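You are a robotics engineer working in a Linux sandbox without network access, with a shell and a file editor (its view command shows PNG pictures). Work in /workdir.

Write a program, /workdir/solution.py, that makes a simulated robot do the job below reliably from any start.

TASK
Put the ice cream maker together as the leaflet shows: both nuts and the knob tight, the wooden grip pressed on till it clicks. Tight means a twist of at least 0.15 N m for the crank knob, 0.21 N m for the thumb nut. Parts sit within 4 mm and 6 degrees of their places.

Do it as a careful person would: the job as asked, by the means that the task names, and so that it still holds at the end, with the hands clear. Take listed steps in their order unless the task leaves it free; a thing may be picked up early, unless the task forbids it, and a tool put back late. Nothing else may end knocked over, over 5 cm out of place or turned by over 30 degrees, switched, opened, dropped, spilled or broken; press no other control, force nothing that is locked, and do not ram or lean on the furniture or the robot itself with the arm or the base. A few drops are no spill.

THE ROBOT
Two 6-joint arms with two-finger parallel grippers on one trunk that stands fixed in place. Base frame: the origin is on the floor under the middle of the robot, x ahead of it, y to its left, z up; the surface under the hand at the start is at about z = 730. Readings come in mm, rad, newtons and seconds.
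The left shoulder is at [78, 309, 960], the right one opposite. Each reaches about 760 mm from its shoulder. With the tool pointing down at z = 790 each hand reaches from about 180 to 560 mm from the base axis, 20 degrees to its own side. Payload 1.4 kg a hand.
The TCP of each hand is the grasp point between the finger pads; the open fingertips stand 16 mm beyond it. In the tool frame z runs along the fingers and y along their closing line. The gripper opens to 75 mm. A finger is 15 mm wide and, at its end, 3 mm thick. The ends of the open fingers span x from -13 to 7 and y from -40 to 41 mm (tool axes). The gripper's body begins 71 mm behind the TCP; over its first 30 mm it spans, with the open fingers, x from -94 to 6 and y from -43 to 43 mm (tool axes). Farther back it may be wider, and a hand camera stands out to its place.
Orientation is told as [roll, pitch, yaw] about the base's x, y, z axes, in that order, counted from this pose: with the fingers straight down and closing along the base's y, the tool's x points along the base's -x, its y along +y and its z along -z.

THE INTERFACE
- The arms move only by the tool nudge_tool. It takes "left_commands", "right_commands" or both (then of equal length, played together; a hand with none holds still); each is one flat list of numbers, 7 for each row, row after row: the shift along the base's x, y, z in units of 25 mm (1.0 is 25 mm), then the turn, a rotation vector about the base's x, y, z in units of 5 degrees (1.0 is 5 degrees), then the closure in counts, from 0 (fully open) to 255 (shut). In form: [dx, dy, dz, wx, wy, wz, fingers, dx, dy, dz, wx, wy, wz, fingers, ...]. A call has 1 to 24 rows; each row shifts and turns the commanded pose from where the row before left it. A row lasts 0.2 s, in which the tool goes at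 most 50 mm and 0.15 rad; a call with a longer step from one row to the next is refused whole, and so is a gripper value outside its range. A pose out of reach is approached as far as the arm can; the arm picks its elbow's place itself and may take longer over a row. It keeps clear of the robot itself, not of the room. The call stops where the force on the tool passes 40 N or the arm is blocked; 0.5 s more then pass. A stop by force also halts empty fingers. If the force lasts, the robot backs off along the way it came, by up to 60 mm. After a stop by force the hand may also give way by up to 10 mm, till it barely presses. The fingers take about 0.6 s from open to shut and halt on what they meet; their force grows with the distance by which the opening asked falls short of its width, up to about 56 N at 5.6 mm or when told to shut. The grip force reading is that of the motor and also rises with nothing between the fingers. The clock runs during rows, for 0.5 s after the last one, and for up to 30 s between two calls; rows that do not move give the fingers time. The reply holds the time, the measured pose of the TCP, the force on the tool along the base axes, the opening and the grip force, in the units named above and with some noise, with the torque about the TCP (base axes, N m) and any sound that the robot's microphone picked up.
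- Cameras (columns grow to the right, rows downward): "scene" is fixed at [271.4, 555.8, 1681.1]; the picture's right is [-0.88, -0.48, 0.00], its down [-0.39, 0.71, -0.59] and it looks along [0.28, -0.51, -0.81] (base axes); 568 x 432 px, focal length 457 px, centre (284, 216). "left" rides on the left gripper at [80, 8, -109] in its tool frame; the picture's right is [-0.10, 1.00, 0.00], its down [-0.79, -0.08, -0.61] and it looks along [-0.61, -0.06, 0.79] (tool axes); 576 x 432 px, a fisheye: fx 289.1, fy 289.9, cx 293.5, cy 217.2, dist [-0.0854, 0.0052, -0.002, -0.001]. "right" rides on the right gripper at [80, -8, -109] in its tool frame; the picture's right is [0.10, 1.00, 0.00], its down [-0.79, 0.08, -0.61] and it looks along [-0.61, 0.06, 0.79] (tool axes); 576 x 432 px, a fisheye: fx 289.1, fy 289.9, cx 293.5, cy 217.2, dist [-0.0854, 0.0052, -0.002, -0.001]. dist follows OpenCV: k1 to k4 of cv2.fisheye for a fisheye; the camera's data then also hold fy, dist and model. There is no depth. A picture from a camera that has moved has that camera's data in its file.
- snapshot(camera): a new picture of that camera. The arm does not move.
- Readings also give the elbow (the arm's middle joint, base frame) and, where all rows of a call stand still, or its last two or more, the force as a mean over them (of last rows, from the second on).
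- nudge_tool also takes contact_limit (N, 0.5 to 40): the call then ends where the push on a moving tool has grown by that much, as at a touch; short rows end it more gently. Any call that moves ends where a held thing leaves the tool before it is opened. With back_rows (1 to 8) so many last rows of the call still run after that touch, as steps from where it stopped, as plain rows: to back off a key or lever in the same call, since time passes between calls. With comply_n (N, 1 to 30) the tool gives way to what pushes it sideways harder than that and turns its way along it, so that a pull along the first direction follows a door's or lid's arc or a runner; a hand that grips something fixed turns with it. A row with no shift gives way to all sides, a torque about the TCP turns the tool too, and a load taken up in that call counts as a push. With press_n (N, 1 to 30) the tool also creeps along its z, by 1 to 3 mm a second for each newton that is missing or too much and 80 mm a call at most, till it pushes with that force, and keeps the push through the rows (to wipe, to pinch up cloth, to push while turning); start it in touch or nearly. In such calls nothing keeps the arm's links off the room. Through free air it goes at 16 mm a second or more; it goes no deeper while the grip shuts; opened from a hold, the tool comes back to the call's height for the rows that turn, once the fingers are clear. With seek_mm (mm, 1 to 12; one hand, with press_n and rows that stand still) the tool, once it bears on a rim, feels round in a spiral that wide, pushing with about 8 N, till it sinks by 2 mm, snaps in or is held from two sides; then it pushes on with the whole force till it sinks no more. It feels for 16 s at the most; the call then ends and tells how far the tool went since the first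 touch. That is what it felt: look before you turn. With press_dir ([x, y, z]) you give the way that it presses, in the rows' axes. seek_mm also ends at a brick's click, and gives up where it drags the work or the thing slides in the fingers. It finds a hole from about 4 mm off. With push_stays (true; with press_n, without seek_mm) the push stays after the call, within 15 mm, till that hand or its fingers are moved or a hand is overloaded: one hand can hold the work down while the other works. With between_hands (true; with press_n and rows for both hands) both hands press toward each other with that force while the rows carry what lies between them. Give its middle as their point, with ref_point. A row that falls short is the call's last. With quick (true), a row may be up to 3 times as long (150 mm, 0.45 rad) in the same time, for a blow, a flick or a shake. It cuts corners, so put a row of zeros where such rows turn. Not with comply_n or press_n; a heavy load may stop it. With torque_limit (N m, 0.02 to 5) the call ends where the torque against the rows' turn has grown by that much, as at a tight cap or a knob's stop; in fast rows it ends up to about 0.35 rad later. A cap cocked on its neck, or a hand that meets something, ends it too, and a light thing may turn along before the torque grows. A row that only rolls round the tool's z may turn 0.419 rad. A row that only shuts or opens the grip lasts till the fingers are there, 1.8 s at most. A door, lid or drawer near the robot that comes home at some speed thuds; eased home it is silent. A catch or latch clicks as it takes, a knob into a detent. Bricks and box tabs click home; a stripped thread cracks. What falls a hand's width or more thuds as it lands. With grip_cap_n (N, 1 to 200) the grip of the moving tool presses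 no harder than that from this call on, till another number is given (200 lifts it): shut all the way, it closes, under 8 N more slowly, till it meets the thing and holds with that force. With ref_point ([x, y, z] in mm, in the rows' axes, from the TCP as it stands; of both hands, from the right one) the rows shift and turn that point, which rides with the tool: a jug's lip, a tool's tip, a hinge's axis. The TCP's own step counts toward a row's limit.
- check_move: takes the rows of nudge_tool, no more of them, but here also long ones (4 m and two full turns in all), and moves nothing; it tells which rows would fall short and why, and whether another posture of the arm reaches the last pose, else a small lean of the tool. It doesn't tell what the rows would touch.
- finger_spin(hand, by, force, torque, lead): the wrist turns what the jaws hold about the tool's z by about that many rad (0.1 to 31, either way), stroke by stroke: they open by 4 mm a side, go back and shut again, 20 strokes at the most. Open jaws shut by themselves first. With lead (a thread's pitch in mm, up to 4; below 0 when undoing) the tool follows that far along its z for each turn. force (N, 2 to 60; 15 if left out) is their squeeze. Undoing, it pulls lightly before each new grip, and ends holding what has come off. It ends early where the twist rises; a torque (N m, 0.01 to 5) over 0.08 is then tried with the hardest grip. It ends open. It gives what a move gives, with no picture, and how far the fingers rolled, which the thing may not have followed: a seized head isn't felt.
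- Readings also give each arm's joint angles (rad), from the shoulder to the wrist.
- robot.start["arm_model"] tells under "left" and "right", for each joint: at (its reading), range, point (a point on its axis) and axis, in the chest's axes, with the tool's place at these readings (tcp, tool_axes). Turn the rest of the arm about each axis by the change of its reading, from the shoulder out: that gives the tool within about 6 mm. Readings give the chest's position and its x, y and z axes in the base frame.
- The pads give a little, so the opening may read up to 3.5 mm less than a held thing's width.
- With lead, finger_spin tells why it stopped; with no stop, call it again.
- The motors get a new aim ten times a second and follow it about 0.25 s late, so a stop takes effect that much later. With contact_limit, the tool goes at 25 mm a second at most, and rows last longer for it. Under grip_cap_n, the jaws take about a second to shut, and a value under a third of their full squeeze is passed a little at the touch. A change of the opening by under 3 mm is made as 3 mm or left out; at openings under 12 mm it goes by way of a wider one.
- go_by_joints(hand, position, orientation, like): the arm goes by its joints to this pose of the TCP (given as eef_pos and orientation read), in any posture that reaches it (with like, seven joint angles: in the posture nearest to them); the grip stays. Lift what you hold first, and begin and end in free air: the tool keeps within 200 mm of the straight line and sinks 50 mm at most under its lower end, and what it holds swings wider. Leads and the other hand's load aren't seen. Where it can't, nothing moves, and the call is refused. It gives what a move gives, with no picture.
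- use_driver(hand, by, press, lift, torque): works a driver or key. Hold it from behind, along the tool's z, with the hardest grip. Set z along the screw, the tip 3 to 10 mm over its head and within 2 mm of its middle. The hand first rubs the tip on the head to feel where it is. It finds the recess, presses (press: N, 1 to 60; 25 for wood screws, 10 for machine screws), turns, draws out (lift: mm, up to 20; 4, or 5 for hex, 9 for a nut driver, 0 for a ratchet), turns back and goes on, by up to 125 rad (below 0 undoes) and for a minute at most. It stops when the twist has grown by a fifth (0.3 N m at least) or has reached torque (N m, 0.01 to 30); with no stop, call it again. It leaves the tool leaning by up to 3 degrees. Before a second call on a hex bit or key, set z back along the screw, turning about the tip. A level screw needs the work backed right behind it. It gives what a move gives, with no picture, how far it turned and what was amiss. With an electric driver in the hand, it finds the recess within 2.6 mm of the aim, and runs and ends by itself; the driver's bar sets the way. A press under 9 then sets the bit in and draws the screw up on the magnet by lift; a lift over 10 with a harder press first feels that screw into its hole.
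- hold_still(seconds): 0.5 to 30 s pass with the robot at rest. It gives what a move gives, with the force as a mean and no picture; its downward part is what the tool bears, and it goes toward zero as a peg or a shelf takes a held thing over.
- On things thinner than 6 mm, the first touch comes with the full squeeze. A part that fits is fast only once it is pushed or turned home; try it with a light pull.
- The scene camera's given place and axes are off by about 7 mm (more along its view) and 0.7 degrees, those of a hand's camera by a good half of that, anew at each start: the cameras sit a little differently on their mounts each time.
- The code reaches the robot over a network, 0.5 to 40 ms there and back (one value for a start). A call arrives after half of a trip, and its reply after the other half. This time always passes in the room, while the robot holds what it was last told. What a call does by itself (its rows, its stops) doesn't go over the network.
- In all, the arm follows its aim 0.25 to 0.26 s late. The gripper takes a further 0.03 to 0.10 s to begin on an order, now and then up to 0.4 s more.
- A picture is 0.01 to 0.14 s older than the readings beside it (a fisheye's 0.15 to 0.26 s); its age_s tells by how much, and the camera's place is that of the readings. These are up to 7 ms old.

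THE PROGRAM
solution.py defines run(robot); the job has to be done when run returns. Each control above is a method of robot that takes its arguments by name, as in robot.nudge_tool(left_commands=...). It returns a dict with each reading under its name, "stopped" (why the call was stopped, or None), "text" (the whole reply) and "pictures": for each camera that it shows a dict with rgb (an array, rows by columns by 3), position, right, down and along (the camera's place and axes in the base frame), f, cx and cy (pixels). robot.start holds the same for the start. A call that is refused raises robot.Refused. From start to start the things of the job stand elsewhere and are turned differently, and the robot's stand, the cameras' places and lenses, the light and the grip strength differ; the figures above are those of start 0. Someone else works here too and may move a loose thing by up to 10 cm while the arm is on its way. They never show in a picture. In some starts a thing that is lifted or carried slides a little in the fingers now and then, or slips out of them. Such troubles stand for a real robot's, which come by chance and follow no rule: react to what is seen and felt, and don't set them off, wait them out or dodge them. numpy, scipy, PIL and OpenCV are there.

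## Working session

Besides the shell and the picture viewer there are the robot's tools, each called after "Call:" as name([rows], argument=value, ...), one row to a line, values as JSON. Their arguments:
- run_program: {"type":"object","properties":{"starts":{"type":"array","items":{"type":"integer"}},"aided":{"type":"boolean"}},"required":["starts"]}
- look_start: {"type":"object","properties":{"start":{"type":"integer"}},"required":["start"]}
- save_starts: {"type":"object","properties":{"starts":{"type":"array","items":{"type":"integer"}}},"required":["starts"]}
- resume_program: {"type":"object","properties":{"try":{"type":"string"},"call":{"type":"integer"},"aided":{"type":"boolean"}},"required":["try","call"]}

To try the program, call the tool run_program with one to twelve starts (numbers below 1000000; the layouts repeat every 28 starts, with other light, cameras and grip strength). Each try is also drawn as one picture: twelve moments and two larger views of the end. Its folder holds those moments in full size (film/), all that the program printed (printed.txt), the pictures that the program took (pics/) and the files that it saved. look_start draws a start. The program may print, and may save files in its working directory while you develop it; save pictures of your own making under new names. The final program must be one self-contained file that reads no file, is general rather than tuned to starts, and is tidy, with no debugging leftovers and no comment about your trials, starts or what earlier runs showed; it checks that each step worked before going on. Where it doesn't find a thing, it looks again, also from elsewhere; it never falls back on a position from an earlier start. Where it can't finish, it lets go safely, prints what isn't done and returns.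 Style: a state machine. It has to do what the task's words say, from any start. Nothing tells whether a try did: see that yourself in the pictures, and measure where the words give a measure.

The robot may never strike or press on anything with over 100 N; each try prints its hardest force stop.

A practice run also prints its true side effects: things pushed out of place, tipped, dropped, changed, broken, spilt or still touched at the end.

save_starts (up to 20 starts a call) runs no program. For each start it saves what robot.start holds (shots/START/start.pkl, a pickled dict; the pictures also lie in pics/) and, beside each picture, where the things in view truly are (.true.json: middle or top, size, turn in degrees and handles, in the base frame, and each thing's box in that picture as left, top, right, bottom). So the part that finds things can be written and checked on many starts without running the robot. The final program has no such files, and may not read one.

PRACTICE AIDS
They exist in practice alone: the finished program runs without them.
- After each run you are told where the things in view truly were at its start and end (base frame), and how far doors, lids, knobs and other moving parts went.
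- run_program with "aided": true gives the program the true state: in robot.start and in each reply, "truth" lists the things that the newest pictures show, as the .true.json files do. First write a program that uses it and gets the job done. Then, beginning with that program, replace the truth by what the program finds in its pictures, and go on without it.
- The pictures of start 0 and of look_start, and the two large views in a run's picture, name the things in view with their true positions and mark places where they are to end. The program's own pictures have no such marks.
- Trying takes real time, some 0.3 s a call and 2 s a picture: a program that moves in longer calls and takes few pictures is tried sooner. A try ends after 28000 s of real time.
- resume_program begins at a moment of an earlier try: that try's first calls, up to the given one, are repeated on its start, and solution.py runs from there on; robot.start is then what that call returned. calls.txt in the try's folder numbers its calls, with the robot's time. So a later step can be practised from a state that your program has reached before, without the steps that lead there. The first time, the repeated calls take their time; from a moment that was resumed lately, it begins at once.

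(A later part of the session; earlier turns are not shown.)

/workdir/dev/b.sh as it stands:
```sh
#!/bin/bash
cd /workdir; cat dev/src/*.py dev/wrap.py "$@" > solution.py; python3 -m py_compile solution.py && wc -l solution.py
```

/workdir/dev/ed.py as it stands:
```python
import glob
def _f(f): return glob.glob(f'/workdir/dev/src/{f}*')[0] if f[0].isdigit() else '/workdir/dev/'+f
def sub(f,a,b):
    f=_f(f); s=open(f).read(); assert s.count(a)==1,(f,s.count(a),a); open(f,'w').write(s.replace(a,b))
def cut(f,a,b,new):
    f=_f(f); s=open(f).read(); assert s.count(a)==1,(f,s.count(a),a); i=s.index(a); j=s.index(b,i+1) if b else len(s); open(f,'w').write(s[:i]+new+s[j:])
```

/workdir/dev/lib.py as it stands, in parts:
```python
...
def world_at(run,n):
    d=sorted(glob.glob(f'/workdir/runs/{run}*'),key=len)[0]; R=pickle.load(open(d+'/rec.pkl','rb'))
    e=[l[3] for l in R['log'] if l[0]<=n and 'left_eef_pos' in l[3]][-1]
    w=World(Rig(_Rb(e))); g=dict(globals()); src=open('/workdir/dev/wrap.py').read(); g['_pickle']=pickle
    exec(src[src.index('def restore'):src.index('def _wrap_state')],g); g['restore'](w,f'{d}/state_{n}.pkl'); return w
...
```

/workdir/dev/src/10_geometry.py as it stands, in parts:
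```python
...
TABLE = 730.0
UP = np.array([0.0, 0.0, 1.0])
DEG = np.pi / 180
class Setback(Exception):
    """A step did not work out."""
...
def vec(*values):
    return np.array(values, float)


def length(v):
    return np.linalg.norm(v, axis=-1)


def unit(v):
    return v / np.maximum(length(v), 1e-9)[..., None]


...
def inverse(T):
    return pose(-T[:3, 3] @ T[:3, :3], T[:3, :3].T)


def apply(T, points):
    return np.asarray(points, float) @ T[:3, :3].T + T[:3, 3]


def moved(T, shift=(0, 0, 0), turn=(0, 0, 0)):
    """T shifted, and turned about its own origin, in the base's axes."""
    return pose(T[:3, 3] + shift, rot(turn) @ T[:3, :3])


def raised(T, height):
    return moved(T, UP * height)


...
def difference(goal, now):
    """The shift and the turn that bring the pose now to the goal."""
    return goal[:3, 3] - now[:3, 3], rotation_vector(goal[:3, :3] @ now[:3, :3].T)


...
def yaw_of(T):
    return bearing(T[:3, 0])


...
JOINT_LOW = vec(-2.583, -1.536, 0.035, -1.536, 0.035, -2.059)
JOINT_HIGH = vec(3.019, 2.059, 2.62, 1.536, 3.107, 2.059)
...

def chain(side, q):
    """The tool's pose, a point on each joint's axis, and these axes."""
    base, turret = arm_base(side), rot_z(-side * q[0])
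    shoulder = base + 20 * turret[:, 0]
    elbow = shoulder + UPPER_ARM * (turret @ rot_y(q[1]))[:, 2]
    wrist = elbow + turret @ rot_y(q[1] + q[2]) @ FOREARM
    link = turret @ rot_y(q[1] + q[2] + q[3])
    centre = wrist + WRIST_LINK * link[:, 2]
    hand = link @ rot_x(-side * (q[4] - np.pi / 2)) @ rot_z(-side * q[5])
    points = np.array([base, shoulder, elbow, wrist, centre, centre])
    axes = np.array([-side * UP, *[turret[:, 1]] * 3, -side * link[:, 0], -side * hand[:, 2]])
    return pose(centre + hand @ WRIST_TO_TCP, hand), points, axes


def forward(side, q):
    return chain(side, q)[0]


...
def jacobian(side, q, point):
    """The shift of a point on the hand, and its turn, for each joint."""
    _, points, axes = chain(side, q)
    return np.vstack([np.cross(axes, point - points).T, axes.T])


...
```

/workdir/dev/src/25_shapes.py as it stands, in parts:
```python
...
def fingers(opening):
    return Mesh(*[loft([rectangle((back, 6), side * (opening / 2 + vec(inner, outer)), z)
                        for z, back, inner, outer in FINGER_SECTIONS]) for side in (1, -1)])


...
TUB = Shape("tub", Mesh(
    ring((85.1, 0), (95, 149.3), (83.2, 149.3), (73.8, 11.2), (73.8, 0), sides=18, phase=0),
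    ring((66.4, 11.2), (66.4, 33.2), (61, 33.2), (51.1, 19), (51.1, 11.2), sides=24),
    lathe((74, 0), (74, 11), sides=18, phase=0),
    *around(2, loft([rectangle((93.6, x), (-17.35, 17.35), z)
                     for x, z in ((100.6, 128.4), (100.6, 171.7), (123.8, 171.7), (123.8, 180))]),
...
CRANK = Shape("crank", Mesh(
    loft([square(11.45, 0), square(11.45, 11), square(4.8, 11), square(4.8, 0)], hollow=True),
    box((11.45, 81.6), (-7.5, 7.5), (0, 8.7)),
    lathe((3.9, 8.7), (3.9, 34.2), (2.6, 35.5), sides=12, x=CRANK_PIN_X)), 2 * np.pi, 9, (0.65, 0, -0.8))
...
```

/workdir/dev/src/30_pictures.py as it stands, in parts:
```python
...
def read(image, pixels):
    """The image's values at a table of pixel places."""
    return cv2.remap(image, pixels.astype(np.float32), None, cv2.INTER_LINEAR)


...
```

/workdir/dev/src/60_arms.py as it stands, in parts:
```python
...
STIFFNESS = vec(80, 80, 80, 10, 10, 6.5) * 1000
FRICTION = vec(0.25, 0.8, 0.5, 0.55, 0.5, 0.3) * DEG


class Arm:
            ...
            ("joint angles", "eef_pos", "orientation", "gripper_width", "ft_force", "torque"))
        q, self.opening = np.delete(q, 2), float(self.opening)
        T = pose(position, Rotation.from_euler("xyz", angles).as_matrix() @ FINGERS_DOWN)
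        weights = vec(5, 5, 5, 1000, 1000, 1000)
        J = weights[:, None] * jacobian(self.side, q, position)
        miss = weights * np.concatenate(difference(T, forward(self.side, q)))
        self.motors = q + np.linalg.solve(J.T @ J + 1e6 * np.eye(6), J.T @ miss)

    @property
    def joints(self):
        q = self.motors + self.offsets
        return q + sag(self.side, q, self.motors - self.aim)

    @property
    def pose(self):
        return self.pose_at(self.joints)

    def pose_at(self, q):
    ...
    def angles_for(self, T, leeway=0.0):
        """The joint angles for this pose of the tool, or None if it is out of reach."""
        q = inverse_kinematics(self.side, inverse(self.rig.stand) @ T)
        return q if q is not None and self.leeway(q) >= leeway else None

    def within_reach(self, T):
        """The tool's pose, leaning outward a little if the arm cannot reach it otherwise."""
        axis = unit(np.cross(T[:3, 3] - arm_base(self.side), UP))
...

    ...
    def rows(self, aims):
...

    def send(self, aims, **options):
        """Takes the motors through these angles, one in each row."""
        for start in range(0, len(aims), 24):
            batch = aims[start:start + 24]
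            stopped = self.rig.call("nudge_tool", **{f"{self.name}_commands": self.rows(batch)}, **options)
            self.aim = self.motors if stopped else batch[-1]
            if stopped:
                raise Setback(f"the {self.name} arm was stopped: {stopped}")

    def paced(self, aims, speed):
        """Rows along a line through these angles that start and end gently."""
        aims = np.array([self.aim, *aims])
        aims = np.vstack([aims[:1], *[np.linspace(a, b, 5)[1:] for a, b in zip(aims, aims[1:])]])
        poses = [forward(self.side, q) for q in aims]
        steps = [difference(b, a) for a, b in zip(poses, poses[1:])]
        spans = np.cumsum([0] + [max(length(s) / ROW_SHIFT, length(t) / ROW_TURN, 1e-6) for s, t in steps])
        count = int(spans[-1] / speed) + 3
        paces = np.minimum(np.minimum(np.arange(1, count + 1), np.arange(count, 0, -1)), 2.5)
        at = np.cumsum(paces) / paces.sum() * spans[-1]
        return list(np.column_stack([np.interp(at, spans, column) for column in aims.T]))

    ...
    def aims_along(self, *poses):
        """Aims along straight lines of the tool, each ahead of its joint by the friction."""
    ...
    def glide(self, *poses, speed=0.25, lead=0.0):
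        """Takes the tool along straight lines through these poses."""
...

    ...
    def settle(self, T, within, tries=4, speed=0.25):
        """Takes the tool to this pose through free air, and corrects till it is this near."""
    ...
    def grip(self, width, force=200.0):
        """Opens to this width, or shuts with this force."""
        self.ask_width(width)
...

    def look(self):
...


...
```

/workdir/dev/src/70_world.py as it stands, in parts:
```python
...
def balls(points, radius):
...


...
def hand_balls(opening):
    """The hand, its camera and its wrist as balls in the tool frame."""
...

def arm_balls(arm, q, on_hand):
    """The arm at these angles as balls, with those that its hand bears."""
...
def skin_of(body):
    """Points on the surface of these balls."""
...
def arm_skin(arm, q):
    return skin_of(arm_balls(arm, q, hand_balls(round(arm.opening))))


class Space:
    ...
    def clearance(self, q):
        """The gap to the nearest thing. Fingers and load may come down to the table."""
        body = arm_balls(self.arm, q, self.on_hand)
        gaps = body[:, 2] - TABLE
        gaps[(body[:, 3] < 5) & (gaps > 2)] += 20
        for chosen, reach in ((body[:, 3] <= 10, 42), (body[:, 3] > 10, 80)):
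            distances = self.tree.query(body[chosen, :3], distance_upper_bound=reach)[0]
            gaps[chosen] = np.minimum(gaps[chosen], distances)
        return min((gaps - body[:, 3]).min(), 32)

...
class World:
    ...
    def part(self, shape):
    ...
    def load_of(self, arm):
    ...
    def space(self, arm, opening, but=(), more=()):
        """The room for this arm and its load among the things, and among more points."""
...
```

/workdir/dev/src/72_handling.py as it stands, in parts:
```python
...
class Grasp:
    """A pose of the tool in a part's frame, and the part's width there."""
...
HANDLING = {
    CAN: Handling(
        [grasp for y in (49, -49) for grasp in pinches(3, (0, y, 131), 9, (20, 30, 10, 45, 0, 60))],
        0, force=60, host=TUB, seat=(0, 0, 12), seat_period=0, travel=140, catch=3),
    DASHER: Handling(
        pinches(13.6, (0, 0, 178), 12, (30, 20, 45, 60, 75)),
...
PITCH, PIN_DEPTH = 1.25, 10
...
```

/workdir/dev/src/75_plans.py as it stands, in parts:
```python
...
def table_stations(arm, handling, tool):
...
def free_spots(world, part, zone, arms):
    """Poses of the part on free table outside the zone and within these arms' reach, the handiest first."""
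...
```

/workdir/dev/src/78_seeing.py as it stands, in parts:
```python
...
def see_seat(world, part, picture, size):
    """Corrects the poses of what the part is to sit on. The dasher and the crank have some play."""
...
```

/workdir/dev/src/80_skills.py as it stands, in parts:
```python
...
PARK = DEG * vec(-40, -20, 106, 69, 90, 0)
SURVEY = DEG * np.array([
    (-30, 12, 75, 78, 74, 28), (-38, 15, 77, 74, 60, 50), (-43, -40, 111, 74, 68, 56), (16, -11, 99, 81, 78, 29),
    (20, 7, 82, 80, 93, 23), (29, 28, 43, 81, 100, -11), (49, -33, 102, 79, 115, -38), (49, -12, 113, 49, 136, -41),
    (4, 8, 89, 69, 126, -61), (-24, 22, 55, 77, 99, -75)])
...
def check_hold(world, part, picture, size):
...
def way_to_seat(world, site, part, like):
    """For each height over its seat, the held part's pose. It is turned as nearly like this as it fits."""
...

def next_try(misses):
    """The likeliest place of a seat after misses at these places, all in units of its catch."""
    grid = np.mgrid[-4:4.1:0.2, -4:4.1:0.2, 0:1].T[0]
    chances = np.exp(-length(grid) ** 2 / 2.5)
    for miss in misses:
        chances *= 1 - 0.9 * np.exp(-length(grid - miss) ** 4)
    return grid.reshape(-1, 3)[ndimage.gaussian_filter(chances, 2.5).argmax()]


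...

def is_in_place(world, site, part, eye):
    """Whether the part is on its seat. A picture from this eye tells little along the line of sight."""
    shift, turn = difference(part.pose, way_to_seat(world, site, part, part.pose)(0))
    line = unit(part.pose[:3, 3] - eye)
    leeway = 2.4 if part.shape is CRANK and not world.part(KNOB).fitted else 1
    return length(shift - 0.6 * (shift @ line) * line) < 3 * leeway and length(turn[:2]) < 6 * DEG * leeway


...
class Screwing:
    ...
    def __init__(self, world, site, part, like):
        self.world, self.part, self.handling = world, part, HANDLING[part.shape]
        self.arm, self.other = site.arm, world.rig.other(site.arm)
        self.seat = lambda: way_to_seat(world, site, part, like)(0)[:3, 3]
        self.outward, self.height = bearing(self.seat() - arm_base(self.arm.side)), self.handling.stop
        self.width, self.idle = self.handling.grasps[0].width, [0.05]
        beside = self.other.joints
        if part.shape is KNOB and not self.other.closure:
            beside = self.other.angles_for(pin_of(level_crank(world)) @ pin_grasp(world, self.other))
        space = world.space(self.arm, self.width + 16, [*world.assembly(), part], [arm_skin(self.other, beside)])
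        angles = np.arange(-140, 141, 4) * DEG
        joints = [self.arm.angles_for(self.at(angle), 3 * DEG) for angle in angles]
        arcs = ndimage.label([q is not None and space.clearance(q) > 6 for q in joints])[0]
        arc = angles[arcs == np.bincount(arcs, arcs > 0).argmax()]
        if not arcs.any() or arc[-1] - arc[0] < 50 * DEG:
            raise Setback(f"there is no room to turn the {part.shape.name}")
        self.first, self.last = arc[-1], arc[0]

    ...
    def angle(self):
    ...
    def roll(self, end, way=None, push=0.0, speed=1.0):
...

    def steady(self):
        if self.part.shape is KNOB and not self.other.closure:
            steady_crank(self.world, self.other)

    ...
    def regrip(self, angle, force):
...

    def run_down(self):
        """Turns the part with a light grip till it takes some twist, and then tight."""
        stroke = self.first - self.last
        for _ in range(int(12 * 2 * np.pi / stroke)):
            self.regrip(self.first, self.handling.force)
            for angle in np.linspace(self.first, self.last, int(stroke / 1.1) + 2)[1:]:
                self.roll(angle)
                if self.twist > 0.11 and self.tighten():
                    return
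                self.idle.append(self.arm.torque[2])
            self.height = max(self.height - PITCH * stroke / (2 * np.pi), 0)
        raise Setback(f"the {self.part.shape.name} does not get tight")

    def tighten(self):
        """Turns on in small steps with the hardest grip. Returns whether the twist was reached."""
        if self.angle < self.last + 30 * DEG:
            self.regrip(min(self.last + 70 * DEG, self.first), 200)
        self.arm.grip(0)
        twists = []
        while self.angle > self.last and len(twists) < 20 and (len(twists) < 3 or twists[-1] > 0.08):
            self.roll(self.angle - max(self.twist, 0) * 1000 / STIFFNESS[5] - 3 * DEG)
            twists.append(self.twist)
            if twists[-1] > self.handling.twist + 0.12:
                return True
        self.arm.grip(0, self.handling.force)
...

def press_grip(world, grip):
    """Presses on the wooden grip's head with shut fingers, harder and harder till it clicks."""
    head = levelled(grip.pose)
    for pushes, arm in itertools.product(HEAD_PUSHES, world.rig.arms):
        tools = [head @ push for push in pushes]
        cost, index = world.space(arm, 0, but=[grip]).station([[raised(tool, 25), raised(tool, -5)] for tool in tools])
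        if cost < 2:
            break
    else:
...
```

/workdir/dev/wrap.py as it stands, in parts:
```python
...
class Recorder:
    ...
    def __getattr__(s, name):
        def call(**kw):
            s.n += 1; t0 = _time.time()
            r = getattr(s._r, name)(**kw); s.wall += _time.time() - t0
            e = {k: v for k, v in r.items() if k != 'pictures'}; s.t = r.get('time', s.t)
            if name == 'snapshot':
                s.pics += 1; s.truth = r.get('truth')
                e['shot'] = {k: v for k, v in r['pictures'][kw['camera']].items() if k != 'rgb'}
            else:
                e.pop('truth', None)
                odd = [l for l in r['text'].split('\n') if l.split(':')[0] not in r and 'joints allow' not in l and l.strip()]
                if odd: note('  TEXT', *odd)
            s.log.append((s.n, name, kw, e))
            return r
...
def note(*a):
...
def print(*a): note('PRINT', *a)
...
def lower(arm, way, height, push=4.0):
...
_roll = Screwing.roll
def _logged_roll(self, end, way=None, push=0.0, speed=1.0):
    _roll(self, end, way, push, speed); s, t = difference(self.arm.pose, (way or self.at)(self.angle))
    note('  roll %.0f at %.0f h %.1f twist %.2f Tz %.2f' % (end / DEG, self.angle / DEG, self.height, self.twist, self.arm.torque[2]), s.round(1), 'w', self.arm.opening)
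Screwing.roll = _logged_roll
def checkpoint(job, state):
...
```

```bash
cd /workdir; cat > dev/e1.py <<'E'
exec(open('dev/ed.py').read())
# ---- body and shortfalls
sub('10','''def chain(side, q):''','''def body_gaps(points):
    """How far these points are from the robot's plate, its post and the feet of its arms."""
    x, y, z = points[:, 0], abs(points[:, 1]), points[:, 2]
    plate = length(np.maximum(np.column_stack([x - 172, y - 438, abs(z - 820) - 36]), 0))
    feet = np.hypot(np.maximum(np.hypot(x - 60, y - 300) - 64, 0), np.maximum(z - 1012, 0))
    return np.min([plate, feet, np.hypot(x + 63, y) - 50], 0)


def chain(side, q):''')
cut('60','    def send(self, aims','    def paced','''    def send(self, aims, **options):
        """Takes the motors through these angles, one in each row. Returns whether a torque limit stopped them."""
        for start in range(0, len(aims), 24):
            batch = np.clip(aims[start:start + 24], JOINT_LOW + 0.005, JOINT_HIGH - 0.005)
            stopped = self.rig.call("nudge_tool", **{f"{self.name}_commands": self.rows(batch)}, **options)
            short = "out of reach" in self.rig.readings["text"]
            self.aim = self.motors if stopped or short else batch[-1]
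            if stopped and "torque_limit" in options and "torque" in stopped:
                return True
            if stopped or short:
                raise Setback(f"the {self.name} arm did not get through ({stopped or 'out of reach'})")
        return False

''')
sub('70','''    return skin_of(arm_balls(arm, q, hand_balls(round(arm.opening))))''','''    upper_arm = balls(apply(arm.rig.stand, np.linspace(*chain(arm.side, q)[1][1:3], 5)), 48)
    return skin_of(np.vstack([upper_arm, arm_balls(arm, q, hand_balls(round(arm.opening)))]))''')
sub('70','''        gaps[(body[:, 3] < 5) & (gaps > 2)] += 20
''','''        gaps[(body[:, 3] < 5) & (gaps > 2)] += 20
        gaps = np.minimum(gaps, body_gaps(apply(inverse(self.arm.rig.stand), body[:, :3])))
''')
# ---- insertion search
cut('80','def next_try','def is_in_place','''def next_try(misses, line):
    """The likeliest place of a seat after misses at these places, all in units of its catch.

    It is most in doubt along the level line of sight.
    """
    grid = np.mgrid[-5:5.1:0.2, -5:5.1:0.2, 0:1].T[0]
    squares = (grid @ line / 1.4) ** 2 + (grid @ np.cross(UP, line) / 0.9) ** 2
    chances = np.exp(-squares / 2) + 0.03 * np.exp(-squares / 12)
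    for miss in misses:
        chances *= 1 - 0.7 * np.exp(-length(grid - miss) ** 4)
    return grid.reshape(-1, 3)[ndimage.gaussian_filter(chances, 2.5).argmax()]


def insert(world, site, part, like, takes=lambda: True):
    """Sets the held part on its seat, or on the tip of its thread, and tries anew till it takes."""
    arm, handling = part.carrier, HANDLING[part.shape]
    height, error, misses = handling.travel + 4, 0.0, []
    line = (part.pose - arm.pose @ arm.mount)[:3, 3]

    def sight(size, shift=np.zeros(3), spin=0):
        picture = arm.look()
        check_hold(world, part, picture, 0.5)
        see_seat(world, part, picture, size)
        way, shift = way_to_seat(world, site, part, like), shift + line / line[2] * np.clip(error, -4, 4)
        return lambda height: moved(way(height), shift, handling.spin * spin * UP) @ inverse(part.local)

    arm.settle(arm.within_reach(sight(1.0)(height + 2)), 1.5)
    if handling.twist:
        # A touch on the stud, off its middle, tells the error along the line of sight.
        way = sight(0.4, 4.5 * arm.pose[:3, 1])
        arm.settle(way(height), 0.7)
        error = lower(arm, way, handling.travel - 2) - handling.travel
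        arm.glide(raised(arm.pose, 5))
    for spin in (0,) * 6 + (1, -1, 0, 2, -2, 0) * 3:
        aim = next_try(misses, unit(line * (1, 1, 0)))
        way = sight(0.4, handling.catch * aim, spin)
        arm.settle(way(height), 0.7)
        left = lower(arm, way, handling.stop)
        misses += [aim, *[aim + (arm.pose - way(left))[:3, 3] / handling.catch] * 2]
        if left < handling.stop + handling.slack and takes():
            return
        if handling.twist:
            error += max(left - handling.travel, 0) / 2
        height = min(left + 5, handling.travel + 4)
        arm.glide(way(height))
    raise Setback(f"the {part.shape.name} does not go home")


''')
# ---- screwing
sub('80','self.width, self.idle = self.handling.grasps[0].width, [0.05]','self.width = self.handling.grasps[0].width')
cut('80','''    @property
    def twist(self):''','    def steady(self)','''    def roll(self, end, way=None, push=0.0, speed=1.0, **options):
        """Turns the hand to this angle. Returns whether a torque limit stopped it."""
        arm, angles = self.arm, np.linspace(self.angle, end, int(abs(end - self.angle) / 0.1) + 2)
        aims = arm.aims_along(*map(way or self.at, angles[1:]))
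        aims += [jacobian(arm.side, q, forward(arm.side, q)[:3, 3])[2] * -push / STIFFNESS for q in aims]
        return arm.send(arm.paced(aims, speed), **options)

''')
cut('80','    def run_down(self)','def press_grip','''    def run_down(self):
        """Turns the part with a light grip till it takes some twist, and then tight."""
        margins = itertools.chain((0.12, 0.10, 0.08, 0.06), itertools.repeat(0.04))
        for _ in range(int(10 * 2 * np.pi / (self.first - self.last))):
            self.regrip(self.first, self.handling.force)
            resisted = self.roll(self.last, torque_limit=0.13)
            self.height = max(self.height - PITCH * (self.first - self.angle) / (2 * np.pi), 0)
            if resisted and self.tighten(self.handling.twist + next(margins)):
                return
        raise Setback(f"the {self.part.shape.name} does not get tight")

    def tighten(self, wanted):
        """Turns on in small steps with the hardest grip. Returns whether this twist was reached."""
        self.regrip(np.clip(self.angle, self.last + 50 * DEG, self.first), 200)
        twist = 0
        for _ in range(14):
            self.roll(self.angle - twist * 1000 / STIFFNESS[5] - 3 * DEG)
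            twist = max(self.arm.torque[2] - WRIST_DRAG, 0)
            if twist > wanted:
                return True
        return False


''')
sub('60','FRICTION = vec(0.25, 0.8, 0.5, 0.55, 0.5, 0.3) * DEG\n','FRICTION = vec(0.25, 0.8, 0.5, 0.55, 0.5, 0.3) * DEG\nWRIST_DRAG = 0.05\n')
cut('wrap.py','def _logged_roll','Screwing.roll = ','''def _logged_roll(self, end, way=None, push=0.0, speed=1.0, **o):
    r = _roll(self, end, way, push, speed, **o); s, t = difference(self.arm.pose, (way or self.at)(self.angle))
    note('  roll %.0f at %.0f h %.1f Tz %.2f' % (end / DEG, self.angle / DEG, self.height, self.arm.torque[2]), s.round(1), 'w', self.arm.opening, 'STOP' if r else ''); return r
''')
sub('wrap.py',"if l.split(':')[0] not in r and 'joints allow' not in l and l.strip()]","if (l.split(':')[0] not in r or 'reach' in l or 'heard' in l) and 'joints allow' not in l and l.strip()]")
E
python3 dev/e1.py; cat > dev/x_until.py <<'E'
DEV['until'] = lambda job, name: name == 'FETCH'
E
bash dev/b.sh dev/x_until.py; grep -n SCREW runs/037_start8/notes.txt | head -4; cat > dev/t1.py <<'E'
exec(open('/workdir/dev/lib.py').read())
w=world_at('037_start2',1077); arm=w.rig.arms[0]; part=w.load_of(arm)
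print([round(w.space(w.rig.arms[1],75).clearance(q)) for q in (PARK,*SURVEY)])
print(part.local.round(2),arm.opening); hold = part.carrier, Grasp(inverse(part.local), part.carrier.opening, 0)
S=free_spots(w, part, cKDTree(w.part(TUB).skin), hold[:1]); print(len(S))
sp=w.space(arm,hold[1].opening,but=[part]); k=0
for i,spot in enumerate(S[:2000]):
    tool=spot@hold[1].tool; qs=[arm.angles_for(T,2*DEG) for T in table_stations(arm,HANDLING[CRANK],tool)]
    if all(q is not None for q in qs):
        print(i,spot[:2,3],round(yaw_of(spot)/DEG),[round(sp.clearance(q),1) for q in qs],(apply(tool,fingers(50).vertices)[:,2].min()-TABLE).round(1)); k+=1
        if k>5: break
E
python3 dev/t1.py
```

```text
2458 solution.py
111:[410 588s] SCREW
197:[614 987s] SCREW
257:[735 1247s] SCREW
281:[786 1347s] SCREW
[32, 32, 32, 32, 32, 32, 32, 32, 32, 32, 32]
[[ 0.98  0.   -0.21  3.07]
 [ 0.   -1.    0.01  0.4 ]
 [-0.21 -0.01 -0.98 14.27]
 [ 0.    0.    0.    1.  ]] 23.5
6732
2 [360. 420.] 120 [np.float64(-0.7), np.float64(-2.2)] -2.2
3 [320. 400.] 90 [np.float64(-7.6), np.float64(-7.7)] -2.2
6 [340. 420.] 90 [np.float64(-0.8), np.float64(-2.2)] -2.2
7 [320. 420.] 90 [np.float64(7.3), np.float64(-2.2)] -2.2
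8 [400. 440.] 90 [np.float64(4.1), np.float64(-2.2)] -2.2
10 [400. 440.] -150 [np.float64(28.9), np.float64(-2.2)] -2.2
```

```bash
cd /workdir && ls && ls dev dev/src && wc -l dev/src/*.py && cat dev/b.sh && cat dev/wrap.py && cat dev/x_until.py
```

```text
__pycache__
dev
pics
runs
shots
solution.py
start0
v
dev:
b.sh
base0.py
body.pkl
camlib.py
design.py
e1.py
e2.py
e3.py
e4.py
e5.py
ed.py
fit1.py
fit2.py
g_all.py
g_finger.py
j.py
k0.py
kin.py
lib.py
m.py
mont.py
n.sh
p1.py
sfm.py
src
t.py
t1.py
t2.py
wrap.py
x1.py
x2.py
x3.py
x_body.py
x_common.py
x_survey.py
x_until.py

dev/src:
10_geometry.py
20_meshes.py
25_shapes.py
30_pictures.py
40_fitting.py
50_calibration.py
55_finding.py
60_arms.py
70_world.py
72_handling.py
75_plans.py
78_seeing.py
80_skills.py
90_job.py
   238 dev/src/10_geometry.py
   103 dev/src/20_meshes.py
    77 dev/src/25_shapes.py
   109 dev/src/30_pictures.py
   113 dev/src/40_fitting.py
   121 dev/src/50_calibration.py
    91 dev/src/55_finding.py
   179 dev/src/60_arms.py
   240 dev/src/70_world.py
   102 dev/src/72_handling.py
   260 dev/src/75_plans.py
    71 dev/src/78_seeing.py
   448 dev/src/80_skills.py
   174 dev/src/90_job.py
  2326 total
#!/bin/bash
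cd /workdir; cat dev/src/*.py dev/wrap.py "$@" > solution.py; python3 -m py_compile solution.py && wc -l solution.py


# ======== dev wrapper ========
import pickle as _pickle, time as _time, traceback as _tb, os as _os, builtins as _bi
np.set_printoptions(precision=2, suppress=True, linewidth=200)
class Recorder:
    def __init__(s, robot):
        s._r = robot; s.start = robot.start; s.Refused = robot.Refused; s.n = 0; s.log = []; s.truth = None; s.pics = 0; s.wall = 0; s.t = 0
    def __getattr__(s, name):
        def call(**kw):
            s.n += 1; t0 = _time.time()
            r = getattr(s._r, name)(**kw); s.wall += _time.time() - t0
            e = {k: v for k, v in r.items() if k != 'pictures'}; s.t = r.get('time', s.t)
            if name == 'snapshot':
                s.pics += 1; s.truth = r.get('truth')
                e['shot'] = {k: v for k, v in r['pictures'][kw['camera']].items() if k != 'rgb'}
            else:
                e.pop('truth', None)
                odd = [l for l in r['text'].split('\n') if (l.split(':')[0] not in r or 'reach' in l or 'heard' in l) and 'joints allow' not in l and l.strip()]
                if odd: note('  TEXT', *odd)
            s.log.append((s.n, name, kw, e))
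            return r
        return call
PICS = []; DEV = {}
def note(*a):
    R = DEV['R']; open('notes.txt', 'a').write(' '.join([f'[{R.n} {R.t:.0f}s]', *[f'{x:.2f}' if isinstance(x, (float, np.floating)) else str(x) for x in a]]) + '\n')
def print(*a): note('PRINT', *a)
_look = Arm.look
def _parts(w):
    ix = lambda c: None if c is None else c.name if isinstance(c, Arm) else w.parts.index(c)
    return [(p.shape.name, p.local, ix(p.carrier), p.pose) for p in w.parts]
def _logged_look(self, *a, **k):
    p = _look(self, *a, **k); R = self.rig.robot
    p.n = R.n; p.truth = R.truth
    PICS.append(dict(n=R.n, k=R.pics, side=p.side, joints=p.joints, opening=p.opening, tool=p.tool, camera=p.camera, truth=R.truth, shot=R.log[-1][3]['shot'], parts=_parts(DEV['job'].world), fits=[]))
    return p
Arm.look = _logged_look
_fit = fit
def _name(mesh): return ([s.name for s in globals().values() if isinstance(s, Shape) and s.mesh is mesh] + ['tub'])[0]
def fit(mesh, prior, doubt, pictures, scenery=()):
    r = _fit(mesh, prior, doubt, pictures, scenery)
    if len(PICS) > DEV['survey'] and len(pictures) < 4: PICS[-1]['fits'].append((_name(mesh), prior, r.pose, r.support, r.count))
    return r
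_sighting = sighting
def sighting(mesh, prior, doubt, picture, scenery, guesses=()):
    n = len(PICS[-1]['fits']); T = _sighting(mesh, prior, doubt, picture, scenery, guesses); F = PICS[-1]['fits'][n:]
    F = F[:1] + sorted(F[1:], key=lambda f: f[3])[-1:]
    if T is not None: PICS[-1]['fits'].append((_name(mesh), prior, T, 0, 0))
    s, t = difference(F[-1][2] if T is None else T, prior)
    note('  see', _name(mesh), *['%.2f/%d' % f[3:] for f in F], s.round(1), (t / DEG).round(1), 'NONE' if T is None else ''); return T
_lower = lower
def lower(arm, way, height, push=4.0):
    n = DEV['R'].n; h0 = arm.pose[2, 3] - way(0)[2, 3]; left = _lower(arm, way, height, push); s, t = difference(arm.pose, way(left))
    note(' lower from %.1f to %.1f (%.1f) in' % (h0, left, height), DEV['R'].n - n, s[:2].round(1), (t / DEG).round(1)); return left
_roll = Screwing.roll
def _logged_roll(self, end, way=None, push=0.0, speed=1.0, **o):
    r = _roll(self, end, way, push, speed, **o); s, t = difference(self.arm.pose, (way or self.at)(self.angle))
    note('  roll %.0f at %.0f h %.1f Tz %.2f' % (end / DEG, self.angle / DEG, self.height, self.arm.torque[2]), s.round(1), 'w', self.arm.opening, 'STOP' if r else ''); return r
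Screwing.roll = _logged_roll
def checkpoint(job, state):
    world, rig = job.world, job.rig; R = rig.robot
    if not R.log or R.log[-1][1] == 'snapshot': rig.call('hold_still', seconds=0.5)
    t = job.transfer; own = {k: v for k, v in job.__dict__.items() if k not in ('rig', 'world', 'site', 'transfer', 'part')}
    S = dict(n=R.n, stand=rig.stand, table=world.table, clutter=world.clutter, parts=_parts(world), flags=[(p.fitted, p.lost) for p in world.parts], state=state, own=_pickle.dumps(own) if _plain(own) else None,
             site=job.site and (job.site.arm.name, job.site.pose, job.site.reached), transfer=t and (world.parts.index(t.part), t.arm.name, (t.grasp.tool, t.grasp.width, t.grasp.cost), t.pick, t.drop, t.seats), ends=t and (None, t.end), part=job.part and world.parts.index(job.part),
             arms=[{k: v for k, v in a.__dict__.items() if k != 'rig'} for a in rig.arms])
    _pickle.dump(S, open(f'state_{R.n}.pkl', 'wb')); _pickle.dump(dict(log=R.log, pics=PICS), open('rec.pkl', 'wb'))
def _plain(x):
    try: _pickle.dumps(x); return True
    except Exception: return False
def restore(world, path, job=None):
    S = _pickle.load(open(path, 'rb')); rig = world.rig; rig.robot.n = S['n']; rig.stand = S['stand']; world.table = S['table']; world.clutter = S['clutter']
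    for a, d in zip(rig.arms, S['arms']): a.__dict__.update(d); a.take_readings(); a.held_width = d.get('held_width', a.opening)
    shapes = {s.name: s for s in globals().values() if isinstance(s, Shape)}
    world.parts = [Part(shapes[n], L) for n, L, c, _ in S['parts']]
    for p, (_, _, c, _) in zip(world.parts, S['parts']): p.carrier = None if c is None else world.parts[c] if isinstance(c, int) else rig.arms[c == 'right']
    for p, f in zip(world.parts, S.get('flags', [])): p.fitted, p.lost = f
    if job and S.get('site'): job.site = Site(rig.arms[S['site'][0] == 'right'], *S['site'][1:])
    if job and S.get('transfer'): t = S['transfer']; job.transfer = Transfer(world.parts[t[0]], rig.arms[t[1] == 'right'], Grasp(*t[2]), *t[3:]); job.transfer.end = S['ends'][1]; job.part = world.parts[S.get('part') or t[0]]
    if job and S.get('own'): job.__dict__.update(_pickle.loads(S['own']))
    return S.get('state', 'PLAN')
def _wrap_state(name):
    method = getattr(Job, name.lower())
    def wrapped(self):
        t = self.transfer
        if name != 'SURVEY' and (DEV['R'].log or name != DEV.get('first')): checkpoint(self, name)
        note(name, *(['%s %s lean %.0f' % (t.part.shape.name, t.arm.name, 180 - tilt_of(t.pick) / DEG), t.pick[:2, 3].round(), '->', t.drop[:2, 3].round()] if t and name in ('FETCH', 'DRAG') else []))
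        if name == 'PLAN' and self.part and self.part.fitted: truth_rel(self.world, self.part)
        if DEV.get('until') and DEV['until'](self, name): return State.END
        lost = [p for p in self.world.parts if p.lost]
        try:
            try: return method(self)
            finally:
                if name == 'SEARCH': truth_lost(lost)
        except Setback: note('  at', *[f'{f.name}:{f.lineno}' for f in _tb.extract_tb(_sys.exc_info()[2])[1:]]); raise
    setattr(Job, name.lower(), wrapped)
import sys as _sys
for _s in State:
    if _s is not State.END: _wrap_state(_s.name)
def run(robot):
    R = DEV['R'] = Recorder(robot); t0 = _time.time(); c0 = _time.process_time(); job = DEV['job'] = Job(R); DEV['survey'] = 20
    try:
        state = 'SURVEY'
        if robot.start['time'] > 1:
            state = DEV['first'] = restore(job.world, RESUME(robot.start), job); DEV['survey'] = 0
        job.run(State[DEV.get('force', state)])
    except Exception: _bi.print(_tb.format_exc()[-700:]); note(_tb.format_exc())
    _pickle.dump(dict(log=R.log, pics=PICS), open('rec.pkl', 'wb'))
    _bi.print('calls', R.n, 'wall %.0f cpu %.0f' % (_time.time() - t0, _time.process_time() - c0), 'fitted', sum(p.fitted for p in job.world.parts), *[l.split('PRINT')[1].strip()[:110] for l in open('notes.txt') if 'PRINT' in l][-5:])
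def RESUME(start):
    """the saved state whose joints are those of this moment"""
    import glob
    q = np.r_[np.delete(start['left_joint angles'], 2), np.delete(start['right_joint angles'], 2)]; best = (9, None)
    for f in sorted(glob.glob(f'/workdir/runs/{DEV.get("from", "")}*/state_*.pkl')):
        S = _pickle.load(open(f, 'rb')); d = abs(np.r_[S['arms'][0]['motors'], S['arms'][1]['motors']] - q).max()
        if d < best[0] + 1e-9: best = (d, f)
    note('RESUME', *best); return best[1]
TRUE = {'wooden tub': 100.5, 'cream can': 72.5, 'dasher': 112, 'can lid': 14, 'top frame': 14, 'thumb nut': 7, 'white bushing': 4.5, 'crank': 18, 'crank knob': 9.5, 'wooden grip': 26}
def truth_rel(world, part):
    tr = DEV['R'].truth or []; tub = [t for t in tr if t['name'] == 'wooden tub']
    if not tub: return
    T = upright((*tub[0]['centre'][:2], 730), tub[0]['yaw'] * DEG)
    for t in tr:
        c = apply(inverse(T), t['centre'])
        if t['name'] in TRUE and part.shape.name in t['name'] and length(c[:2]) < 130:
            note('   truth', t['name'], (c - (0, 0, TRUE[t['name']])).round(1), 'yaw', round(t['yaw'] - tub[0]['yaw'], 1), 'tilt', t.get('tilt'))

def truth_lost(lost):
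    for p in lost:
        T = {(t['name'], tuple(t['centre'])): t for e in PICS[-20:] for t in e['truth'] or [] if p.shape.name in t['name'] and t['name'] in TRUE}
        print('lost', p.shape.name, 'no' if p.lost else p.pose[:3, 3].round(), 'true', *[(t['centre'], t.get('tilt')) for t in T.values()])
DEV['until'] = lambda job, name: name == 'FETCH'
```

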